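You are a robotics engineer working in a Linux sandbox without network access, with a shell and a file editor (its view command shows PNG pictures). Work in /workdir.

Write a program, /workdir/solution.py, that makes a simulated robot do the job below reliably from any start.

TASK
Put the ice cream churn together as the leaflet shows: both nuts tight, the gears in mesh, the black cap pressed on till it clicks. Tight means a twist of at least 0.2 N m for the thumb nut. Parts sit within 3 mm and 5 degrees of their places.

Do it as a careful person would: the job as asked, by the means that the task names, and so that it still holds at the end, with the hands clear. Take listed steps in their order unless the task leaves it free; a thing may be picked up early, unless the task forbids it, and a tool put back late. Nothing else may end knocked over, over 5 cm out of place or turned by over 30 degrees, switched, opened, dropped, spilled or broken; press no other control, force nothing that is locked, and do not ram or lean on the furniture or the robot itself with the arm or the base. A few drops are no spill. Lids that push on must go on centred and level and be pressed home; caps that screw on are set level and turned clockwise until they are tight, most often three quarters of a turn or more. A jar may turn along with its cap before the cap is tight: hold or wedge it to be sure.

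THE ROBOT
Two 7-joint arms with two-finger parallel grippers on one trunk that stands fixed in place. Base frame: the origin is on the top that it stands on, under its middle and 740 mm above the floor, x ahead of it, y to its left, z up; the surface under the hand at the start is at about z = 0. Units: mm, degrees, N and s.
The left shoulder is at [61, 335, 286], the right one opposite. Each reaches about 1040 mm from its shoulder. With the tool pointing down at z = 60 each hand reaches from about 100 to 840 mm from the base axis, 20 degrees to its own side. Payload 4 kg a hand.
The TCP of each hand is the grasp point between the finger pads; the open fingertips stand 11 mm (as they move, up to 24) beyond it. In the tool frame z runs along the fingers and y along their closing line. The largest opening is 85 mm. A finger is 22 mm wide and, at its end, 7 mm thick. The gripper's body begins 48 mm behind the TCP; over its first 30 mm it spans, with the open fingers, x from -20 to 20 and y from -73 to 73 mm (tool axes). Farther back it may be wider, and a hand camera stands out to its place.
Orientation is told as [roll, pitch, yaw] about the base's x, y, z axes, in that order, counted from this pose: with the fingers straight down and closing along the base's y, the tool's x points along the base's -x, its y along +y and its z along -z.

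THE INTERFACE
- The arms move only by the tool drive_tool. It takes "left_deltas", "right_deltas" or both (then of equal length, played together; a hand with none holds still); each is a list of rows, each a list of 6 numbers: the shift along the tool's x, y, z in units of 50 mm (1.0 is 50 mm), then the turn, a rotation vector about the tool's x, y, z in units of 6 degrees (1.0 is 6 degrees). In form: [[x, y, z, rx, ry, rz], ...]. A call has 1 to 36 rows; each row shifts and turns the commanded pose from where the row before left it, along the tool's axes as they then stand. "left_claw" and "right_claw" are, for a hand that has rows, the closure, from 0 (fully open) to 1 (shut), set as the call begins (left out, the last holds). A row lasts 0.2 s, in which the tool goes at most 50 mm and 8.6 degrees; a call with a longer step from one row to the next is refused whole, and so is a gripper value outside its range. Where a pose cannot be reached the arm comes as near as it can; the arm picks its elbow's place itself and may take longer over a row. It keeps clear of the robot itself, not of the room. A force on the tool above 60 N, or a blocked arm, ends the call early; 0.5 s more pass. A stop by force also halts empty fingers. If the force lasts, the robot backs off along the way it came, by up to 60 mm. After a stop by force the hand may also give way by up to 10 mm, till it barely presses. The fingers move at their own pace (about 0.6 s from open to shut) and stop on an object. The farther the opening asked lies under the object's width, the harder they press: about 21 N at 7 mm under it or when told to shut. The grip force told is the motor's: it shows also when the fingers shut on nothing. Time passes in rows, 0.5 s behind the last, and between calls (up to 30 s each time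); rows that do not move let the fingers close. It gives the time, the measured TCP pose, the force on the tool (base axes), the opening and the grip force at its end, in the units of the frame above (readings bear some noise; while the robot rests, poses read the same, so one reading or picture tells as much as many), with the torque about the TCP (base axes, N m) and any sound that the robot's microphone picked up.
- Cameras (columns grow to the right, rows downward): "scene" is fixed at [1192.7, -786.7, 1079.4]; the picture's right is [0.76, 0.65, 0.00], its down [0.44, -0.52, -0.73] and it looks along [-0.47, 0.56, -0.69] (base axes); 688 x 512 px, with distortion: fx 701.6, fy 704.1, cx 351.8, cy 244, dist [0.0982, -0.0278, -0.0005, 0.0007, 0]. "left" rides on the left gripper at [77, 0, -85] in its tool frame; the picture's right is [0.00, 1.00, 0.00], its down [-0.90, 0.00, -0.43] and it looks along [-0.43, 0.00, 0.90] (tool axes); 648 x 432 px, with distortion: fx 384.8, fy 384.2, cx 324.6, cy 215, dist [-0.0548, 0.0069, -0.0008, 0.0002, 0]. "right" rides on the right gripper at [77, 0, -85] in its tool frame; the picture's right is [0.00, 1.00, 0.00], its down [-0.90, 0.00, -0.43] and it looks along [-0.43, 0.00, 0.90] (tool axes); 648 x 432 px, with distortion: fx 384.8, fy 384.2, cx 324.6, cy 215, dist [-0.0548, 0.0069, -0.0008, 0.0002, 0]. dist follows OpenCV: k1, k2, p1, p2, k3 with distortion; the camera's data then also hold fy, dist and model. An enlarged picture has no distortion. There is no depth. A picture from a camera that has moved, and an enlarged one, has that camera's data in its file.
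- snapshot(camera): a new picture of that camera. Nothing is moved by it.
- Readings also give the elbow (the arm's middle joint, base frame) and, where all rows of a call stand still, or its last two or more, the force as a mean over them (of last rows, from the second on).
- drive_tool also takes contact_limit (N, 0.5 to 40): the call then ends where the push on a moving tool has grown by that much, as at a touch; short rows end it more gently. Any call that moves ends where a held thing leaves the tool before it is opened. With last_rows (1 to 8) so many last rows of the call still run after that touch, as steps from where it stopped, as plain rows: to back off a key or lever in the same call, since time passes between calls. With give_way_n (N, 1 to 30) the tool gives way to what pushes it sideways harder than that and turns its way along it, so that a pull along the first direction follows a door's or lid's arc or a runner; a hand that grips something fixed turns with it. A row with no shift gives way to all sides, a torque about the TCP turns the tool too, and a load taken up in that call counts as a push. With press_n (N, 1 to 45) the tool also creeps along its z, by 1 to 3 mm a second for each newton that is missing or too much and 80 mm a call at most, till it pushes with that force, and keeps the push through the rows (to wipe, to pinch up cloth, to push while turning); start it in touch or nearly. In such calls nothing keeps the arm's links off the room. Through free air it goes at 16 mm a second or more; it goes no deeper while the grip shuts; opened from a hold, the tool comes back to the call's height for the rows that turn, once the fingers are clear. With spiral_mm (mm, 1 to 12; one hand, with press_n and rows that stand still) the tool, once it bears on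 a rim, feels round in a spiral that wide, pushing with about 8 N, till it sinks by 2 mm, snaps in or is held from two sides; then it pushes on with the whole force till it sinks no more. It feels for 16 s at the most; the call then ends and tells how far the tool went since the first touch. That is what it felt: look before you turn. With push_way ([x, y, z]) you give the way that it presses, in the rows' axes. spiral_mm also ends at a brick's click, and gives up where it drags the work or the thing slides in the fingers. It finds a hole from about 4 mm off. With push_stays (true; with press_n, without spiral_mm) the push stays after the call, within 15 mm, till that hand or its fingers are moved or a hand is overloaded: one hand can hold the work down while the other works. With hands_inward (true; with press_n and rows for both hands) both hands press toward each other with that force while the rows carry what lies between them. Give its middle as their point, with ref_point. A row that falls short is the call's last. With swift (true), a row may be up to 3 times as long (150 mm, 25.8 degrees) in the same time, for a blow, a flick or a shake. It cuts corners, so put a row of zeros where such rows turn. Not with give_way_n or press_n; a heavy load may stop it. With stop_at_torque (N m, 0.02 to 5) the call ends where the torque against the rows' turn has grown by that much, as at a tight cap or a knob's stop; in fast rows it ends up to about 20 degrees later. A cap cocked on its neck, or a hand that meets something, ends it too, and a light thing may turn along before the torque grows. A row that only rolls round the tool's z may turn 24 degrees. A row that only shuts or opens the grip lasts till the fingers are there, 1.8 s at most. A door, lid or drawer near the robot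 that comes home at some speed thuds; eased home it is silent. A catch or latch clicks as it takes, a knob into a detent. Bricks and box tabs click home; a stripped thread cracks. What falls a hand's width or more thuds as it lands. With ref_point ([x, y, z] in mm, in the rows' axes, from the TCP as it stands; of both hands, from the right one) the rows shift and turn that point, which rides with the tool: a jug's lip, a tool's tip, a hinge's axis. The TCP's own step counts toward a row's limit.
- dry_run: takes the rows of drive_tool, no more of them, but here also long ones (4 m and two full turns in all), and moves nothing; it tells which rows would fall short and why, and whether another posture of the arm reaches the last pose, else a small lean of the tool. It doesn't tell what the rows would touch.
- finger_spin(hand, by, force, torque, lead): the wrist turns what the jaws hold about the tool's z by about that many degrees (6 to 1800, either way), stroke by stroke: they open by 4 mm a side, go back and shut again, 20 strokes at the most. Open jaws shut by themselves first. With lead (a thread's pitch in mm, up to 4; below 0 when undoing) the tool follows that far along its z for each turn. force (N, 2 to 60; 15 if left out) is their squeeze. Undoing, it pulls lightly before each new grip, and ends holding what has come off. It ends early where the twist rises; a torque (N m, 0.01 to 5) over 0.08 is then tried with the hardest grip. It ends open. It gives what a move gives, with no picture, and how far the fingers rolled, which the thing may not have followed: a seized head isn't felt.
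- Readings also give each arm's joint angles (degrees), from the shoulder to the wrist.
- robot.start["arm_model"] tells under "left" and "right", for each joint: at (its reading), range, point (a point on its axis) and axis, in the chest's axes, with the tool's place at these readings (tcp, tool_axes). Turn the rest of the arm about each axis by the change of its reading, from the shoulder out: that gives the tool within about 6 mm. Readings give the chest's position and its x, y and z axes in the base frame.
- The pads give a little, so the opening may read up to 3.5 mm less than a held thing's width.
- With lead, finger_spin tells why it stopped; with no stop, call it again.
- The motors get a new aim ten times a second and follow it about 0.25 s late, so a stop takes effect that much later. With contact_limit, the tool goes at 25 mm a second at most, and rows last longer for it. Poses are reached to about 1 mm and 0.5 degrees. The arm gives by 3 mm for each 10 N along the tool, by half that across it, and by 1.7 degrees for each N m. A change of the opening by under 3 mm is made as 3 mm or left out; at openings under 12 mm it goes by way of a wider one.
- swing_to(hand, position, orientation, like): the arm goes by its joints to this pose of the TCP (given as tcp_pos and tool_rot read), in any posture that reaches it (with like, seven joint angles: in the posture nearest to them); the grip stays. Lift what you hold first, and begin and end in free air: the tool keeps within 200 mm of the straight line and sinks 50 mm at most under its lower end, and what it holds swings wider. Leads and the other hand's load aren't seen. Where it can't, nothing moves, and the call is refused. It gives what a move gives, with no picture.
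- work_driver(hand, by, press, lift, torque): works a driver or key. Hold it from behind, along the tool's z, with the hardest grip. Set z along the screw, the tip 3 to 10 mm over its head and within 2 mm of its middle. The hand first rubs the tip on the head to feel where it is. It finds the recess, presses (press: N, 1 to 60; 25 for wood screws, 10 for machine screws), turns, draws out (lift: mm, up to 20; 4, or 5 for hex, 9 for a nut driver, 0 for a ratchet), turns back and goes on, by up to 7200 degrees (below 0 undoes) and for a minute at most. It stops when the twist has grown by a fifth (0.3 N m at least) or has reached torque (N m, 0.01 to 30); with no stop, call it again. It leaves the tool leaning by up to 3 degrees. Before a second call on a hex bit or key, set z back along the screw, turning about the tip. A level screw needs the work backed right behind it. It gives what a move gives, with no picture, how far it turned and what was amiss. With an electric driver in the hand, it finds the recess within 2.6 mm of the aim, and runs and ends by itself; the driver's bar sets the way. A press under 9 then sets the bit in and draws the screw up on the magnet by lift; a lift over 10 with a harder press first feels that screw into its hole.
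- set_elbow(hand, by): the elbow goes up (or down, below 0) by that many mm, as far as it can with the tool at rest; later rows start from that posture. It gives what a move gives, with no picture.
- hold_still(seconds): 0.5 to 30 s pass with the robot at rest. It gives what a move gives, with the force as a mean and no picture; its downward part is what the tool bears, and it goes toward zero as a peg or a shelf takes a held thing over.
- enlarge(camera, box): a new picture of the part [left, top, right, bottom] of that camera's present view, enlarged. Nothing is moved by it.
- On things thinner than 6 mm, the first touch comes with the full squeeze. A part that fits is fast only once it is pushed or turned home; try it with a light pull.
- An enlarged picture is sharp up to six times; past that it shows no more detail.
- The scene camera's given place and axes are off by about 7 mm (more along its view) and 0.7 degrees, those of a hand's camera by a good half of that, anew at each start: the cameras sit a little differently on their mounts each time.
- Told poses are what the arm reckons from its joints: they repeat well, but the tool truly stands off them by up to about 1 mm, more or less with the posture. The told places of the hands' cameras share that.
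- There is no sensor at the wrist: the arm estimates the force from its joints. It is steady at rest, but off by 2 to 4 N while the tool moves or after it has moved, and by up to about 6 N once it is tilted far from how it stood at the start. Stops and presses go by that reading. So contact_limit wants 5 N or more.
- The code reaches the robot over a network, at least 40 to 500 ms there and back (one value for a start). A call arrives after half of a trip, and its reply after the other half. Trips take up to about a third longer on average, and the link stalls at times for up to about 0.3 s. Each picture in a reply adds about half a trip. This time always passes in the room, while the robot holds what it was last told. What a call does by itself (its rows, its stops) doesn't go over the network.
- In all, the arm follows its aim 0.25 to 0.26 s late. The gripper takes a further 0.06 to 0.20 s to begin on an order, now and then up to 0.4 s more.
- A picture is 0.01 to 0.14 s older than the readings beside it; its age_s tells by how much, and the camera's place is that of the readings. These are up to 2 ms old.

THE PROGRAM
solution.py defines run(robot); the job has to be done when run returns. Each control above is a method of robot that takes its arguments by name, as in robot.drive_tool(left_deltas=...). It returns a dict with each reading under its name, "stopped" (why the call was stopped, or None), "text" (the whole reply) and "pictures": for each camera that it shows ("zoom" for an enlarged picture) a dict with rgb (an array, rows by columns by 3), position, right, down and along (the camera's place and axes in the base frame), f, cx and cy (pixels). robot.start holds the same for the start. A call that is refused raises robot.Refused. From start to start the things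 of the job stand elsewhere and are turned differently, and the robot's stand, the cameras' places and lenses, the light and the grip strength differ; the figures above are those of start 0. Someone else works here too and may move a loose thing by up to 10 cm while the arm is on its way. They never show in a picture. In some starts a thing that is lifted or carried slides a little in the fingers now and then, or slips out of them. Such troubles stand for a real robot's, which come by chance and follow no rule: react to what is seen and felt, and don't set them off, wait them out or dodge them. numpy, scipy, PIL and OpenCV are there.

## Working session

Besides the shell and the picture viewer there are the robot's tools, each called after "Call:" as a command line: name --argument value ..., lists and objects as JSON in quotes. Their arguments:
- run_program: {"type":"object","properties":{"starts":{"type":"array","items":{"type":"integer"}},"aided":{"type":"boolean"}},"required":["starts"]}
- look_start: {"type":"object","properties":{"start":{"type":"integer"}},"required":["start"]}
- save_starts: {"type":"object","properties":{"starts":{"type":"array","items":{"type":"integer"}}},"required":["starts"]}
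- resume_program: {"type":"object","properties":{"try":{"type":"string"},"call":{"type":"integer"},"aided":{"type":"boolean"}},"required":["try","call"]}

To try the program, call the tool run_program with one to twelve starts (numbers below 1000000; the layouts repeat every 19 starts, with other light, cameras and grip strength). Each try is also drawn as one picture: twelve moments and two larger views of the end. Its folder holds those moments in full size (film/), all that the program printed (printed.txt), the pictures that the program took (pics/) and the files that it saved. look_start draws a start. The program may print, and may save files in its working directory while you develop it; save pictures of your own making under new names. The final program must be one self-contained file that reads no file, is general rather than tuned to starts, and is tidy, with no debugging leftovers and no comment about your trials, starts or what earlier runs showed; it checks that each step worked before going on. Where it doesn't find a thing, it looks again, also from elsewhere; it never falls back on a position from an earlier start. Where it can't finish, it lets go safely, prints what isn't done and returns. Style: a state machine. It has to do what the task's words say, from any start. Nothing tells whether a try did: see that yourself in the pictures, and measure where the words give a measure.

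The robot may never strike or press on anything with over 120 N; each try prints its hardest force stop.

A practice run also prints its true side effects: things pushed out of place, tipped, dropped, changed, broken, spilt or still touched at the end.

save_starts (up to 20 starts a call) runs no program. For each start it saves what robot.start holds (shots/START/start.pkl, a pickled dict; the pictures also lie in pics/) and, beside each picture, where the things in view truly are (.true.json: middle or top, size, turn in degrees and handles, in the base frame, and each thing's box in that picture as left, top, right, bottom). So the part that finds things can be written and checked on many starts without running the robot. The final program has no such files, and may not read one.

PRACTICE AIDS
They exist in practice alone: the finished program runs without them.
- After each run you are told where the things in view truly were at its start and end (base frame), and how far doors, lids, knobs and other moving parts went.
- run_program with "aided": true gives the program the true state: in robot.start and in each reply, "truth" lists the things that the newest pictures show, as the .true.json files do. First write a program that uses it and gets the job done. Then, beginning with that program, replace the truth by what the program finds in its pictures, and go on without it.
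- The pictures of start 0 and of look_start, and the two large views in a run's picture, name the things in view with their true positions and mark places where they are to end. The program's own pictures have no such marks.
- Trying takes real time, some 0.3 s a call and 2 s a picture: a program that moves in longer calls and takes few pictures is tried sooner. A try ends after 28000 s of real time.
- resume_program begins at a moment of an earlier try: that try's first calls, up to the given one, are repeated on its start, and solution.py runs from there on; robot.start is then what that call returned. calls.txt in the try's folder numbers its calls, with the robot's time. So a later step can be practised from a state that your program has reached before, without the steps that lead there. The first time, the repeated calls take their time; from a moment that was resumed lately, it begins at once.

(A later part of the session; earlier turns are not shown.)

```bash
cd /workdir/dev; sed -n 1,400p src/g_job.py
```

```text
# ---------------------------------------------------------------- the job

LOOKOUT = 380.0
MOST_SETBACKS = 10
NUT_TORQUE, NUT_PITCH = 0.33, 1.0
FIND_ORDER = [BLOCK, BRIDGE, CANISTER, PADDLE, LID, CRANK, NUT, GEAR, CAP]

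# A thing to measure: the point and span to look at, and how far off it may be in place, in turn and in spin.
Guide = collections.namedtuple("Guide", "thing point span shift swivel spins")


def levelled(frame):
    return pose(frame[:3, 3], turn_onto(frame[:3, 2], Z) @ frame[:3, :3])


def untried(places, tried, apart):
    return [new for new in places if all(np.linalg.norm(new - old) > apart for old in tried)]


class Job:
    """The state machine: each state is a method that returns the next state, or None at the end."""

    def __init__(self, robot):
        self.robot = robot
        self.hands = [Hand(robot, side) for side in ("left", "right")]
        self.hand = self.hands[0]  # the one at work; the other waits at the side
        self.pail, self.board, self.leaflet = Thing(PAIL), Thing(BOARD), Thing(LEAFLET)
        self.stand = Thing(STAND, np.eye(4))
        self.parts = [Thing(kind) for kind in LEAFLET_ORDER]
        self.plan = None
        self.must_look, self.last_seen = True, None  # whether a survey is due, and where a lost thing was
        self.setbacks = self.regrasps = 0  # since a part last went home

    def run(self):
        state = self.get_ready
        while state:
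            try:
                state = state()
            except (Trouble, self.robot.Refused) as trouble:
                print(f"{state.__name__}: {trouble}")
                self.setbacks += 1
                if isinstance(trouble, Blocked) and self.plan:
                    self.plan.shun()
                if self.setbacks > MOST_SETBACKS + 3:
                    break
                state = self.mind_slip() if isinstance(trouble, Slipped) else self.recover
                if self.setbacks > MOST_SETBACKS:
                    state = self.give_up
        undone = [part.kind.name for part in self.parts if not part.home]
        print("Not done: " + ", ".join(undone) if undone else "The churn is put together.")

    # ---- what is known

    def known(self, *but):
        things = [self.stand, self.pail, self.board, self.leaflet, *self.parts]
        return [thing for thing in things if thing.frame is not None and thing not in (*but, self.hand.load)]

    def room(self, *but):
        return Room(self.known(*but), self.board.frame)

    def part(self, kind):
        return next(part for part in self.parts if part.kind is kind)

    def staged(self, views, *but):
        """Tells the views what may stand in their way, other than the given things."""
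        things = [(thing.shape, thing.frame) for thing in self.known(self.board, *but)]
        for view in views:
            load = [(self.hand.load.shape, view.tool @ self.hand.hold)] if self.hand.load not in (None, *but) else []
            view.blockers = [view.fingers, *load, *things]
        return views

    def lose(self, thing):
        self.must_look, self.last_seen = True, thing.middle()
        thing.frame, thing.home = None, False

    def note_home(self, part):
        """Notes that a part is in. The lid sets the paddle upright."""
        if part.kind is LID:
            paddle = self.part(PADDLE)
            paddle.frame = upright((*part.frame[:2, 3], paddle.frame[2, 3]), yaw_of(paddle.frame))
        part.home, self.setbacks, self.regrasps = True, 0, 0
        for hand in self.hands:
            hand.shunned.clear()

    def place_pail(self, frame):
        """Notes a new pose of the pail; what is home in it goes along."""
        for part in self.parts:
            if part.home:
                part.frame = frame @ inverse(self.pail.frame) @ part.frame
        self.pail.frame = frame

    def seats(self, part):
        """The free poses in which a part would be home."""
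        kind, axis = part.kind, self.pail.frame
        if kind is BLOCK:
            seats = [spun(axis, yaw) @ pose((62, 0, 0)) for yaw in range(45, 360, 90)]
        elif kind is BRIDGE:
            seats = [axis]
        elif kind is NUT:
            seats = [axis @ upright((x, 0, 0), yaw) for x in (STUD_X, -STUD_X) for yaw in ROUND]
        elif kind is GEAR:
            paddle = self.part(PADDLE).frame
            seats = [upright(transform(paddle, (0, 0, PADDLE_LENGTH)), yaw_of(paddle) + yaw) for yaw in range(0, 360, 90)]
        elif kind in (CRANK, CAP):
            pin = transform(self.part(BRIDGE).frame, (0, PIN_Y, 10))
            gear = self.part(GEAR).frame
            line = np.degrees(np.arctan2(*(pin - gear[:3, 3])[1::-1]))
            in_mesh = line + 186 - wrap(yaw_of(gear) - line, 30) * 12 / 30
            seats = [upright(pin, in_mesh + yaw) for yaw in range(0, 360, 12)]
        elif kind is CANISTER:
            seats = [spun(axis, yaw) for yaw in ROUND]
        else:
            seats = [upright(self.part(CANISTER).frame[:3, 3], yaw) for yaw in ROUND]
        taken = [other.frame for other in self.known(part) if other.kind is kind]
        seats = [raised(seat, axis[2, 3] + kind.seat - seat[2, 3]) for seat in seats
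                 if all(level_gap(seat, other) > 25 for other in taken)]
        return np.array([seat for seat in seats if level_gap(seat, part.frame) < 12] or seats).reshape(-1, 4, 4)

    def nearest_seat(self, part, frame):
        return min(self.seats(part), key=lambda seat: gap(seat, frame) + 0.3 * twist_between(seat, frame))

    # ---- moving about

    def way_to(self, tool, opening=None):
        hand = self.hand
        return self.room().route(hand, hand.tool, tool, max(opening or 0, hand.width), hand.cargo())

    def go(self, tool, opening=None):
        hand, path = self.hand, self.way_to(tool, opening)
        if path is None:
            raise Blocked(f"no clear way for the {hand.side} arm")
        hand.move(path, 30.0 if hand.load else 46.0, opening)
        hand.raise_elbow()

    def park(self):
        self.go(tool_at((400, self.hand.sign * 560, LOOKOUT), np.array([0, 0, 0, -self.hand.sign * 90])))

    def use(self, hand):
        if hand is not self.hand:
            self.park()
            self.hand = hand
        if hand.is_wound():
            self.park()
            hand.unwind()

    def calibrate(self):
        """Calibrates the working hand's camera if it isn't yet, over another background if need be."""
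        hand = self.hand
        for attempt in range(4):
            if hand.calibrated:
                return
            if attempt:
                self.go(shifted(hand.tool, (0, -hand.sign * 70, 0)))
            hand.calibrated = hand.calibrate() > 0.6 - 0.1 * attempt

    def wide_view(self, coverage, near):
        for _ in range(6):
            hand, tool = coverage.best_view(self.hands, self.hand, self.board.frame, near)
            self.use(hand)
            if self.way_to(tool):
                break
        self.go(tool)
        self.calibrate()
        if hand.width > 3:
            hand.set_opening(0)
        view = self.staged([hand.look()])[0]
        coverage.note(view)
        return view

    def close_views(self, place, radius, *but):
        """Two enlarged pictures of a place from different sides."""
        self.use(min(self.hands, key=lambda hand: np.linalg.norm(hand.shoulder - place) + 150 * (hand is not self.hand)))
        self.calibrate()
        views = []
        for _ in range(2):
            ways = [place - view.eye for view in views]
            for tool in itertools.islice(self.room(*but).viewpoints(self.hand, place, radius, ways), 5):
                if self.way_to(tool, FULL_OPENING):
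                    self.go(tool, FULL_OPENING)
                    views.append(self.hand.look(place, 2 * radius + 45))
                    break
        return self.staged(views, *but)

    # ---- finding

    def sight(self, kind, place, views, spread, ways):
        """The best sighting of a loose part near a place: on the board, on something flat or on the table."""
        return recognise(kind, place, views, spread, ways, (BOARD_TOP, 21), self.board.frame)

    def find_pail(self, views):
        """Finds the pail and, the first time, the board. Small changes are left to the close looks to tell."""
        filling = [part for part in self.parts if part.home]
        known = [self.pail] if self.pail.frame is not None else []
        places = seeds(PAIL.spot, self.staged(views, self.pail, *filling), None, 2) + [pail.middle() for pail in known]
        frames = [recognise(PAIL, place, views, 45, PAIL.usual, (BOARD_TOP,)).frame for place in places]
        sightings = []
        for frame in frames + [pail.frame for pail in known]:
            frame = upright((*frame[:2, 3], BOARD_TOP), yaw_of(frame))
            for view in self.staged(views, self.pail, *filling):
                view.blockers += [(part.shape, frame @ inverse(self.pail.frame) @ part.frame) for part in filling]
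            sightings.append(track(PAIL, frame, views, (3, 3, 0.1), (0.1, 0.1, 2), 6, (0, -4, 4)))
        if not sightings or likeliest(sightings).match < 0.4:
            return
        frame = levelled(likeliest(sightings).frame)
        if self.leaflet.frame is None:
            self.board.frame = self.pail.frame = find_board(frame, self.staged(views, self.pail))
        frame = spun(frame, 180) if abs(wrap(yaw_of(frame) - yaw_of(self.pail.frame))) > 90 else frame
        if gap(frame, self.pail.frame) > 6 or twist_between(frame, self.pail.frame) > 6:
            self.follow_board(frame @ inverse(self.pail.frame), views)
            self.place_pail(frame)

    def follow_board(self, motion, views):
        """If the board has moved as the pail has, notes that, and that the loose parts on it have gone along."""
        before = self.board.frame
        stayed, moved = (agreement(BOARD.shape, frame, views, 2.0)[0] for frame in (before, motion @ before))
        if moved > stayed + 0.1:
            riders = [part for part in self.parts if part.frame is not None and not part.home and not off_board(before, part.middle())]
            for thing in (self.board, *riders):
                thing.frame = motion @ thing.frame

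    def place_leaflet(self, views, coverage):
        """Looks behind the board from one place after another till the leaflet's place is sure."""
        for _ in range(4):
            views.append(self.wide_view(coverage, transform(self.board.frame, (0, 260, 0))))
            views[-1].balance(self.board.frame)
            sighting = find_leaflet(self.board.frame, views)
            if sighting.match > 0.55 and sighting.length > 1600:
                break
        self.leaflet.frame = sighting.frame

    def find_large(self, kind, views, tried):
        """Looks for one more large part, standing or fallen, at places not tried yet. Tells whether it found a missing one."""
        for spot, ways, spread in ((kind.spot, kind.usual, 0.25), (kind.fallen_spot, kind.unusual, 0.35)):
            places = seeds(spot, self.staged(views), self.board.frame, 4)
            if ways is PADDLE.usual:
                places.insert(0, transform(self.board.frame, (*PADDLE_HOLDER, 70)))
            for place in untried(places, tried[spot], 25)[:3]:
                sighting = self.sight(kind, place, self.staged(views), spread * kind.shape.radius + 16, ways)
                part = sighting.match > 0.36 and sighting.length > 3 * kind.shape.radius and self.adopt(sighting)
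                plain = sighting.match > 0.46 and len(views) > 5 and ways is kind.usual
                if part and (plain or self.look_closely(part)):
                    return True
                if part:
                    part.frame = None
                    tried[spot].append(place)
        return False

    def find_small(self, kind, views, tried):
        """Looks closely at spots of a small part's colour that aren't tried yet. Tells whether it found a missing part."""
        places = seeds(kind.spot, self.staged(views), self.board.frame, 3)
        for place in untried(places, tried[kind.spot], 15)[:2]:
            tried[kind.spot].append(place)
            close = self.close_views(place, kind.shape.radius + 8)
            if close:
                alike = [other for other in FIND_ORDER if other.spot == kind.spot]
                sighting = likeliest(self.sight(other, place, close, 0.3 * kind.shape.radius + 7, other.usual) for other in alike)
                if sighting.match < 0.38 and kind.unusual:
                    sighting = self.sight(kind, place, close, 20, kind.unusual)
                if sighting.match > 0.38 and self.adopt(sighting):
                    return True
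        return False

    def find_aloft(self, kind, views, tried):
        """Looks closely at a place not tried yet where a part may have come to rest on the churn or in it.
        Tells whether it found a missing part."""
        middle, radius = transform(self.pail.frame, (0, 0, 120)), kind.shape.radius
        alike = [(part.shape, part.frame) for part in self.parts if part.frame is not None and part.kind.spot == kind.spot]
        for view in views:
            view.blockers = [view.fingers, *alike]
        places = [middle] if kind is CANISTER else [place for place in seeds_aloft(kind, views, middle, 4)
                                                    if not all(view.blocked(place[None]) for view in self.staged(views))]
        for place in untried(places, tried[kind], 12)[:1]:
            tried[kind].append(place)
            spread = min(0.5 * radius + 6, 45)
            close = self.close_views(place, radius + spread / 2)
            if close:
                sighting = recognise(kind, place, close, spread, lies(ANY_TILT, kind.spins))
                sound = sighting.match > 0.45 and sighting.length > 6 * radius and self.room().bears(kind.shape, sighting.frame)
                return sound and self.adopt(sighting) is not None
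        return False

    def adopt(self, sighting):
        """Gives a sighting to a part whose place is unknown, unless it shows a known part again. Returns that part."""
        middle = transform(sighting.frame, sighting.kind.shape.middle)
        same = [part for part in self.parts if part.kind is sighting.kind]
        if any(part.frame is not None and np.linalg.norm(part.middle() - middle) < 14 for part in same):
            return None
        part = next((part for part in same if part.frame is None), None)
        if part:
            part.frame = sighting.frame
        return part

    def check_neighbours(self):
        """Looks whether the loose parts below the hand still lie where they did."""
        view = self.staged([self.hand.look()])[0]
        view.balance(self.board.frame)
        near = [part for part in self.parts if part.frame is not None and not part.home and level_gap(part.frame, view.tool) < 220]
        moved = [part for part in near if is_gone(part, self.staged([view], part)[0])]
        for part in moved:
            self.lose(part)
        if moved:
            raise Trouble(f"the {moved[0].kind.name} has been moved")

    def look_closely(self, part):
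        """Measures a part whose pose is roughly known from two sides. Tells whether it is there."""
        close = self.close_views(part.middle(), part.shape.radius + 10, part)
        for spread, ways in ((14, [part.frame[:3, :3], *part.kind.usual]), (36, part.kind.unusual)):
            sighting = self.sight(part.kind, part.middle(), close, spread, ways) if close and ways else None
            if (sighting and sighting.match > 0.38 and sighting.length > 2 * part.shape.radius
                    and self.room(part).bears(part.shape, sighting.frame)):
                part.frame = sighting.frame
                return True
        return False

    # ---- states: finding and planning

    def get_ready(self):
        for self.hand in self.hands[::-1]:
            self.hand.move([raised(self.hand.tool, max(LOOKOUT - self.hand.tool[2, 3], 1))])
            if self.hand.is_wound():
                self.hand.unwind()
        self.hand = self.hands[1]
        self.use(self.hands[0])
        return self.survey

    def survey(self):
        """Looks over the table from one place after another until every part is found or, after many looks, the next one.
        A part that was felt to go home is taken to be there if it is seen there or, after many looks, nowhere."""
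        coverage, views, tried = Coverage(), [], collections.defaultdict(list)
        first_time = self.leaflet.frame is None
        over_churn = self.last_seen is not None and level_gap(pose(self.last_seen), self.pail.frame) < 130
        enough = 5 if first_time else 3 if over_churn else 2
        for count in range(1, 15):
            views.append(self.wide_view(coverage, self.last_seen))
            if self.pail.frame is None or count == enough:
                self.find_pail(views)
            if self.pail.frame is None or count < enough:
                continue
            for view in self.staged(views):
                view.balance(self.board.frame)
            if self.leaflet.frame is None:
                self.place_leaflet(views, coverage)
            for kind in FIND_ORDER:
                searches = [self.find_large if kind.shape.radius > SMALL else self.find_small]
                if not first_time and count in (3, 4, 7, 11):
                    searches.insert(0 if over_churn else 1, self.find_aloft)
                found = True
                while found and any(part.kind is kind and part.frame is None for part in self.parts):
                    found = any(search(kind, views, tried) for search in searches)
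            for part in self.parts:
                if part.felt_at is not None and not part.home and (count >= 9 if part.frame is None else gap(part.frame, part.felt_at) < 3):
                    part.frame = part.felt_at
                    self.note_home(part)
            waiting = [part for part in self.parts if not part.home]
            if all(part.frame is not None for part in (waiting if count < 9 else waiting[:1])):
                self.must_look, self.last_seen = False, None
                return self.choose
        self.setbacks += 3
        raise Trouble("not every part could be found")

    def taker(self, hand, seats):
        """The hand that is to put a part in after this hand has set it down."""
        tools = np.array([tool_at(seat[:3, 3] + 70 * Z, np.array([0, 0, 0, yaw])) for seat in seats for yaw in (0, 120, 240)])
        return min(self.hands, key=lambda other: other.strain(tools).min() - 0.5 * (other is hand))

    def best_plan(self, due):
        """Straight to the seat if a hand can do that well, else by way of the board."""
        best, least = None, 12.0 + 4 * self.regrasps
        pairs = sorted(itertools.product(self.hands, due), key=lambda pair: np.linalg.norm(pair[0].shoulder - pair[1].middle()))
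        for final in (True, False)[:1 + (self.regrasps < 7)]:
            for hand, part in pairs:
                change, seats = 1.5 * (hand is not self.hand), self.seats(part)
                found = self.room(part).plan(hand, part, seats, least - change, None if final else self.taker(hand, seats))
                if found:
                    least, best = found[0] + change - 0.7, found[1]
            if best:
                return best
            least = np.inf
        return None

    def passable(self, plan):
        """Whether there is a way to the part, and one for the part from there to its goal."""
        hand, tool = plan.hand, plan.origin @ plan.grip
        cargo = transform(plan.hold, plan.thing.shape.sparse)
        return (self.room().route(hand, hand.tool, backed(tool, STAND_OFF), max(plan.opening, hand.width))
                and self.room(plan.thing).route(hand, raised(tool, plan.lift()), plan.hover() @ plan.grip, plan.width, cargo))

    def choose(self):
        """Plans the leaflet's next step."""
        waiting = [part for part in self.parts if not part.home]
        if not waiting:
            return self.finish
        due = [part for part in waiting if part.kind is waiting[0].kind and part.frame is not None]
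        if self.must_look or not due:
            return self.survey
        for _ in range(8):
            self.plan = self.best_plan(due)
            if self.plan is None:
```

```bash
cd /workdir/dev; sed -n 400,770p src/g_job.py
```

```text
            if self.plan is None:
                break
            if self.passable(self.plan):
                return self.approach
            self.plan.shun()
        return self.drag

    def drag(self):
        """Draws a part that no hand can take a little way into the open, to find it anew there."""
        part = next(part for part in self.parts if not part.home and part.frame is not None)
        room = self.room(part)
        strokes = [(*stroke, hand) for hand in self.hands for stroke in room.drags(hand, part)]
        for _, first, last, hand in sorted(strokes, key=lambda stroke: -stroke[0])[:6]:
            self.use(hand)
            if self.way_to(raised(first, STAND_OFF)):
                self.go(raised(first, STAND_OFF))
                hand.set_opening(0)
                if hand.feel_to(raised(first, -12), via=raised(first, 15)):
                    hand.follow([shifted(hand.tool, last[:3, 3] - first[:3, 3])], 4.0, **hand.pushing(-Z, 10.0))
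                break
        self.lose(part)
        raise Trouble(f"no hand could take the {part.kind.name} as it lay")

    # ---- states: taking a part

    def approach(self):
        plan, part = self.plan, self.plan.thing
        self.use(plan.hand)
        self.calibrate()
        hand, before = self.hand, backed(part.frame @ plan.grip, STAND_OFF)
        path = self.way_to(before, plan.opening)
        if path is None:
            raise Blocked(f"no clear way to the {part.kind.name}")
        high = max([0] + [index for index, tool in enumerate(path) if tool[2, 3] > max(before[2, 3], TALLEST_LOOSE + 25)])
        hand.move(path[:high + 1], 46.0, plan.opening)
        hand.raise_elbow()
        if self.setbacks < MOST_SETBACKS / 2:
            self.check_neighbours()
        hand.move([*path[high + 1:], before], 30.0)
        view = hand.look(part.middle(), 2 * part.shape.radius + 30)
        sighting = track(part.kind, part.frame, self.staged([view], part), (2, 2, 0.5), (1, 1, 2), 8)
        if sighting.match < 0.35:
            self.lose(part)
            raise Trouble(f"the {part.kind.name} isn't where it was")
        moved, part.frame, plan.origin = gap(part.frame, sighting.frame), sighting.frame, sighting.frame
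        if moved > 6:
            self.back_off()
            if not self.look_closely(part):
                self.lose(part)
            raise Trouble(f"the {part.kind.name} lies {moved:.0f} mm from where it was seen")
        return self.grasp

    def grasp(self):
        plan, hand, part = self.plan, self.hand, self.plan.thing
        tool = part.frame @ plan.grip
        if hand.feel_to(tool, via=backed(tool, STAND_OFF - 15)) and gap(hand.tool, tool) > 2.5:
            plan.shun()
            self.lose(part)
            raise Trouble(f"the fingers met something on the way to the {part.kind.name}")
        hand.set_opening(0)
        if not max(plan.width - 5, 0.6) < hand.width < plan.width + 3:
            hand.set_opening(plan.opening)
            self.lose(part)
            raise Trouble(f"the fingers didn't close on the {part.kind.name} as they should")
        hand.load, hand.hold = part, inverse(plan.grip) if gap(hand.tool, tool) < 0.5 else inverse(hand.tool) @ part.frame
        hand.sounds.clear()
        part.felt_at = None
        if part.kind is NUT and plan.final and level_gap(part.frame, plan.goal) < 3:
            return self.tighten
        hand.move([raised(hand.tool, plan.lift())], 12.0)
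        return self.carry

    def measure_hold(self):
        hand = self.hand
        kind = hand.load.kind
        view = hand.look(transform(hand.tool @ hand.hold, kind.shape.middle), 2 * kind.shape.radius + 24)
        sighting = track_held(kind, hand.hold, self.staged([view], hand.load)[0])
        if sighting.match > 0.3:
            hand.hold = inverse(view.tool) @ sighting.frame
        return sighting.match > 0.3

    def choose_rest(self):
        """Chooses where to set down a part that has swung round between the pads."""
        plan, hand, room, grip = self.plan, self.hand, self.room(), inverse(self.hand.hold)
        spots = room.free_spots([hand], plan.thing.shape.radius)
        goals, costs = room.rests(hand, plan.thing, grip, plan.width, spots)
        found = room.best_goal(hand, plan.thing.kind, grip, plan.width, goals, costs, final=False)
        if found:
            plan.goal, plan.final, plan.hold = found[1], False, hand.hold

    def carry(self):
        plan, hand = self.plan, self.hand
        self.measure_hold()
        if plan.thing.kind.has_toppled(plan.origin) and twist_between(hand.hold, plan.hold) > 12:
            self.choose_rest()
        self.go(plan.hover() @ inverse(hand.hold))
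        return self.align if plan.final else self.set_down

    def set_down(self):
        """Sets the part down, to take it anew."""
        plan, hand, part = self.plan, self.hand, self.plan.thing
        self.measure_hold()
        tool = plan.goal @ inverse(hand.hold)
        hand.feel_to(raised(tool, -2), via=raised(tool, 15))
        self.release()
        self.regrasps += 1
        if not self.look_closely(part):
            self.lose(part)
        return self.choose

    def release(self):
        """Lets go of the part and draws the hand back."""
        hand, part = self.hand, self.hand.load
        part.frame, hand.load = hand.tool @ hand.hold, None
        hand.set_opening(min(self.plan.width + 9, FULL_OPENING))
        hand.move([backed(hand.tool, 32)], 15.0)

    # ---- states: putting a part in

    def guides(self, kind):
        """What to measure before a part goes in."""
        pail = Guide(self.pail, (0, 0, 100), 230, (3, 3, 0.5), (0.1, 0.1, 1.5), (0, -3, 3))
        canister = Guide(self.part(CANISTER), (0, 0, 115), 130, (2, 2, 1), (0.2, 0.2, 0.1), (0,))
        leaning = Guide(self.part(PADDLE), (0, 0, PADDLE_LENGTH - 15), 60, (3, 3, 0.5), (2, 2, 5), (0,))
        paddle = Guide(self.part(PADDLE), (0, 0, PADDLE_LENGTH - 8), 36, (1.5, 1.5, 0.5), (0.2, 0.2, 8), (0, 15, -15, 30, -30, 45))
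        bridge = Guide(self.part(BRIDGE), (0, 15, 10), 200, (2, 2, 1), (0.2, 0.2, 1.5), (0,))
        gear = Guide(self.part(GEAR), (0, 0, 10), 50, (1.5, 1.5, 0.7), (0.5, 0.5, 5), (0, 10, -10))
        return {CANISTER: [pail], BLOCK: [pail], PADDLE: [canister], LID: [canister, leaning], BRIDGE: [pail, paddle],
                NUT: [pail], GEAR: [paddle], CRANK: [bridge, gear], CAP: [bridge]}[kind]

    def outlooks(self, guides):
        """Two poses of the tool near the present one from which the camera sees the guides past the load."""
        hand, tools = self.hand, self.room().nearby(self.hand)
        lengths = np.zeros((len(tools), len(guides)))
        for (row, tool), (column, guide) in itertools.product(enumerate(tools), enumerate(guides)):
            camera, thing = hand.camera(tool), guide.thing
            camera.blockers = [(finger_shape(round(hand.width)), tool), (hand.load.shape, tool @ hand.hold),
                               *((other.shape, other.frame) for other in self.known(self.board, thing))]
            index = thing.shape.contour(transform(inverse(thing.frame), camera.eye))
            index = index[np.linalg.norm(thing.shape.points[index] - guide.point, axis=1) < guide.span / 2]
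            points = transform(thing.frame, thing.shape.points[index[::1 + len(index) // 120]])
            seen = camera.inside(camera.project(points), 8) & ~camera.blocked(points, [(thing.shape, thing.frame)])
            lengths[row, column] = seen.mean() / np.linalg.norm(points.mean(0) - camera.eye)
        scores = (lengths / (lengths.max(0) + 1e-9)).min(1) - np.array([gap(tool, hand.tool) for tool in tools]) / 350
        first = tools[scores.argmax()]
        return tools[np.argmax(scores + [min(level_gap(tool, first), 50) / 50 for tool in tools])], first

    def align(self):
        """Measures the held part and what takes it with one camera, so that the camera's errors cancel."""
        plan, hand, kind = self.plan, self.hand, self.plan.thing.kind
        above, guides = hand.tool, self.guides(kind)
        views = [[] for _ in guides]
        for tool in self.outlooks(guides):
            hand.move([above, tool], 20.0)
            for guide, seen in zip(guides, views):
                seen.append(hand.look(transform(guide.thing.frame, guide.point), guide.span))
        hand.move([above], 20.0)
        if not self.measure_hold():
            raise Trouble(f"the {kind.name} can't be made out in the fingers")
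        for (thing, _, _, shift, swivel, spins), seen in zip(guides, views):
            sighting = track(thing.kind, thing.frame, self.staged(seen, thing), shift, swivel, 7, spins)
            if kind is LID and thing.kind is PADDLE and sighting.match < 0.5:
                socket = transform(self.part(CANISTER).frame, (PADDLE.seat - CANISTER.seat) * Z)
                sighting = likeliest([sighting, find_lean(socket, seen)])
            if sighting.match < 0.3:
                self.must_look, self.last_seen = True, self.pail.middle()
                raise Trouble(f"the {thing.kind.name} isn't where it was")
            if thing is self.pail:
                self.place_pail(levelled(sighting.frame))
            else:
                thing.frame = sighting.frame
        plan.goal = self.nearest_seat(plan.thing, plan.goal)
        cramped = self.room().hand_gap(hand, plan.goal @ inverse(hand.hold), hand.width + 3) < 0.3
        askew = kind is NUT and (np.linalg.norm(hand.hold[:2, 3]) > 2.5 or angle_between(hand.hold[:3, 2], -Z) > 4)
        if cramped or askew:
            raise Trouble(f"the {kind.name} can't be put in as it is held")
        return self.insert

    def height_left(self):
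        return (self.hand.tool @ self.hand.hold)[2, 3] - self.plan.goal[2, 3]

    def thread_on_paddle(self):
        """Brings the held part's hole over the top of the paddle's shaft, which may lean, and a little way down it."""
        hand, top = self.hand, transform(self.part(PADDLE).frame, (0, 0, PADDLE_LENGTH))
        tool = pose(top, self.plan.goal[:3, :3]) @ inverse(hand.hold)
        hand.move([raised(tool, 8)], 8.0)
        if hand.feel_to(raised(tool, -14 if hand.load.kind is LID else -6)):
            hand.press(-Z, 5.0, 3.0)

    def has_slid(self):
        """Measures the hold anew and tells whether the part has moved in the fingers.
        A block down in its slot shows too little to tell its tilt, so only the shift of its knob counts."""
        hand, before = self.hand, self.hand.hold
        sunk = hand.load.kind is BLOCK and self.height_left() < 50
        self.measure_hold()
        if sunk:
            hand.hold = shifted(before, (hand.hold - before)[:3] @ (0, 0, BLOCK.body + 12, 1))
        if gap(hand.hold, before) < 1.5 and twist_between(hand.hold, before) < 2:
            hand.hold = before
        return hand.hold is not before

    def insert(self):
        """Lowers the part onto its seat; where it catches, it feels round for the way, then tries it turned a little."""
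        plan, hand, kind = self.plan, self.hand, self.plan.thing.kind
        if kind in (LID, BRIDGE):
            self.thread_on_paddle()
            height = max(self.height_left() - 4, 0)
        else:
            height = kind.entry - kind.seat + 6
            hand.move([raised(plan.goal, height) @ inverse(hand.hold)], 8.0)
        for twist in (0, 1, -1, 2, -2)[:5 if kind.wiggle else 2]:
            seated = spun(plan.goal, twist * kind.wiggle) @ inverse(hand.hold)
            hand.feel_to(raised(seated, -2), via=raised(seated, height))
            if self.height_left() > kind.slack and (twist or not self.has_slid()):
                hand.press(-Z, min(kind.push, 10), 3.0)
            if self.height_left() < kind.slack:
                break
            hand.move([raised(hand.tool, 3)], 5.0)
            height = self.height_left()
        else:
            raise Trouble(f"the {kind.name} stays {self.height_left():.0f} mm above its seat")
        if level_gap(hand.tool @ hand.hold, plan.goal) > 4.5 or (kind is NUT and self.height_left() < 3):
            raise Trouble(f"the {kind.name} has gone down beside its seat")
        return {NUT: self.tighten, LID: self.press_home, CAP: self.press_home}.get(kind, self.let_go)

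    def press_home(self):
        self.hand.press(-Z, self.plan.thing.kind.push)
        return self.let_go

    def tighten(self):
        """Spins the nut down its stud till the twist rises. After every two turns the hand is centred on it anew."""
        plan, hand = self.plan, self.hand
        height, hand.load = self.height_left(), None
        for _ in range(7):
            plan.thing.frame = raised(plan.goal, height)
            stopped = hand.call("finger_spin", hand=hand.side, by=720, force=15, torque=NUT_TORQUE, lead=NUT_PITCH)["stopped"]
            if stopped:
                break
            height = max(height - 2 * NUT_PITCH, 0)
            hand.move([tool_at(plan.goal[:3, 3] + (height + hand.hold[2, 3]) * Z, attitude(hand.tool) * (0, 0, 0, 1))], 5.0)
        if "torque asked for" not in str(stopped):
            raise Trouble(f"the thumb nut doesn't get tight: {stopped}")
        plan.thing.felt_at = plan.goal
        hand.move([backed(hand.tool, 32)], 15.0)
        return self.verify

    def let_go(self):
        part = self.plan.thing
        self.release()
        if part.kind is CAP:
            return self.verify if self.hand.has_clicked() else self.snap_cap
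        part.felt_at = self.plan.goal
        return self.verify

    def snap_cap(self):
        """Presses the cap down with the shut fingertips till it clicks."""
        hand, cap, clear = self.hand, self.plan.thing, self.hand.tool
        hand.set_opening(0)
        hand.move([pose(transform(cap.frame, (0, 0, 22)) + fingertip(0) * Z, clear[:3, :3])], 8.0)
        hand.press(-Z, 38.0)
        hand.move([clear], 8.0)
        cap.frame = self.plan.goal
        return self.verify

    def sight_on_seat(self, views):
        """The part just put in, as it sits on its seat or, if that fits plainly better, a little over it."""
        kind, seat = self.plan.thing.kind, upright(self.plan.goal[:3, 3], yaw_of(self.plan.thing.frame))
        sightings = [track(kind, seat @ pose(rise * Z, rotation), views, (1, 1, 1.5), (0.3, 0.3, 4))
                     for rise in (0, 3, 6) for rotation in kind.play]
        best = likeliest(sightings)
        return likeliest([other for other in sightings if self.is_seated(other) and other.match > best.match - 0.03] or [best])

    def is_seated(self, sighting):
        kind, frame, seat = sighting.kind, sighting.frame, self.plan.goal
        return (sighting.match > kind.plain and gap(frame, seat) < 3 and tilt_of(frame) < 5
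                and (kind is not BRIDGE or twist_between(frame, seat) < 2.5))

    def verify(self):
        """Looks at the part just put in, and from two other sides if it doesn't seem home. The cap has to have clicked."""
        hand, part = self.hand, self.plan.thing
        opening = min(2 * part.shape.radius + 20, FULL_OPENING)
        if self.room().hand_gap(hand, hand.tool, opening) > 5:
            hand.set_opening(opening)
        sighting = self.sight_on_seat(self.staged([hand.look(part.middle(), 2 * part.shape.radius + 30)], part))
        if not self.is_seated(sighting):
            close = self.close_views(part.middle(), part.shape.radius + 10, part)
            sighting = self.sight_on_seat(close) if close else sighting
            if close and sighting.match < part.kind.plain:
                sighting = recognise(part.kind, part.middle(), close, 14, part.kind.usual, self.plan.goal[2, 3] + np.arange(0, 25, 6))
        part.frame = sighting.frame
        if not (hand.has_clicked() if part.kind is CAP else self.is_seated(sighting)):
            if sighting.match < part.kind.plain:
                self.lose(part)
            else:
                part.felt_at = None
            raise Trouble(f"the {part.kind.name} isn't home")
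        self.note_home(part)
        return self.choose

    # ---- states: setbacks and endings

    def mind_slip(self):
        """Notes that the part has left the fingers. If it was over its seat, it may have fallen into place."""
        hand, part = self.hand, self.hand.load
        part.frame, hand.load = hand.tool @ hand.hold, None
        if self.plan.final and level_gap(part.frame, self.plan.goal) < 10:
            part.frame = self.plan.goal
            return self.inspect_seat
        self.lose(part)
        return self.recover

    def inspect_seat(self):
        self.back_off()
        return self.verify

    def back_off(self):
        """Takes the hand out of wherever it has got stuck."""
        hand = self.hand
        if not hand.load:
            hand.move([backed(hand.tool, STAND_OFF if hand.tool[2, 3] < 240 else 1)], 10.0)
        elif level_gap(hand.tool @ hand.hold, self.plan.goal) < 15:
            hand.move([raised(hand.tool, max((self.plan.hover() - hand.tool @ hand.hold)[2, 3], 1))], 10.0)

    def recover(self):
        """With empty fingers it plans anew. With a part it tries once more, then puts the part back."""
        self.back_off()
        if not self.hand.load:
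            return self.choose
        self.plan.failures += 1
        if self.plan.failures > 3:
            return self.unload
        stuck = self.must_look or self.plan.failures > 1
        return self.put_back if stuck and level_gap(self.plan.origin, self.pail.frame) > 100 else self.carry

    def put_back(self):
        """Takes the held part back to where it lay."""
        self.plan.shun()
        self.plan.goal, self.plan.final = self.plan.origin, False
        return self.carry

    def unload(self):
        """Lowers the held part, as it hangs, till it touches: over an open place if there is a way to one."""
        hand, part = self.hand, self.hand.load
        for spot in self.room().free_spots([hand], part.shape.radius):
            with contextlib.suppress(Blocked):
                self.go(shifted(hand.tool, (spot - transform(hand.tool @ hand.hold, part.shape.middle)) * (1, 1, 0)))
                break
        hand.feel_to(raised(hand.tool, -transform(hand.tool, hand.cargo())[:, 2].min() - 5))
        self.release()
        self.lose(part)
        return self.choose

    def give_up(self):
        """Sets down what is held and takes the hand clear."""
        self.back_off()
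        if self.hand.load:
            self.unload()
        return self.finish

    def finish(self):
        self.park()


def run(robot):
    Job(robot).run()
```

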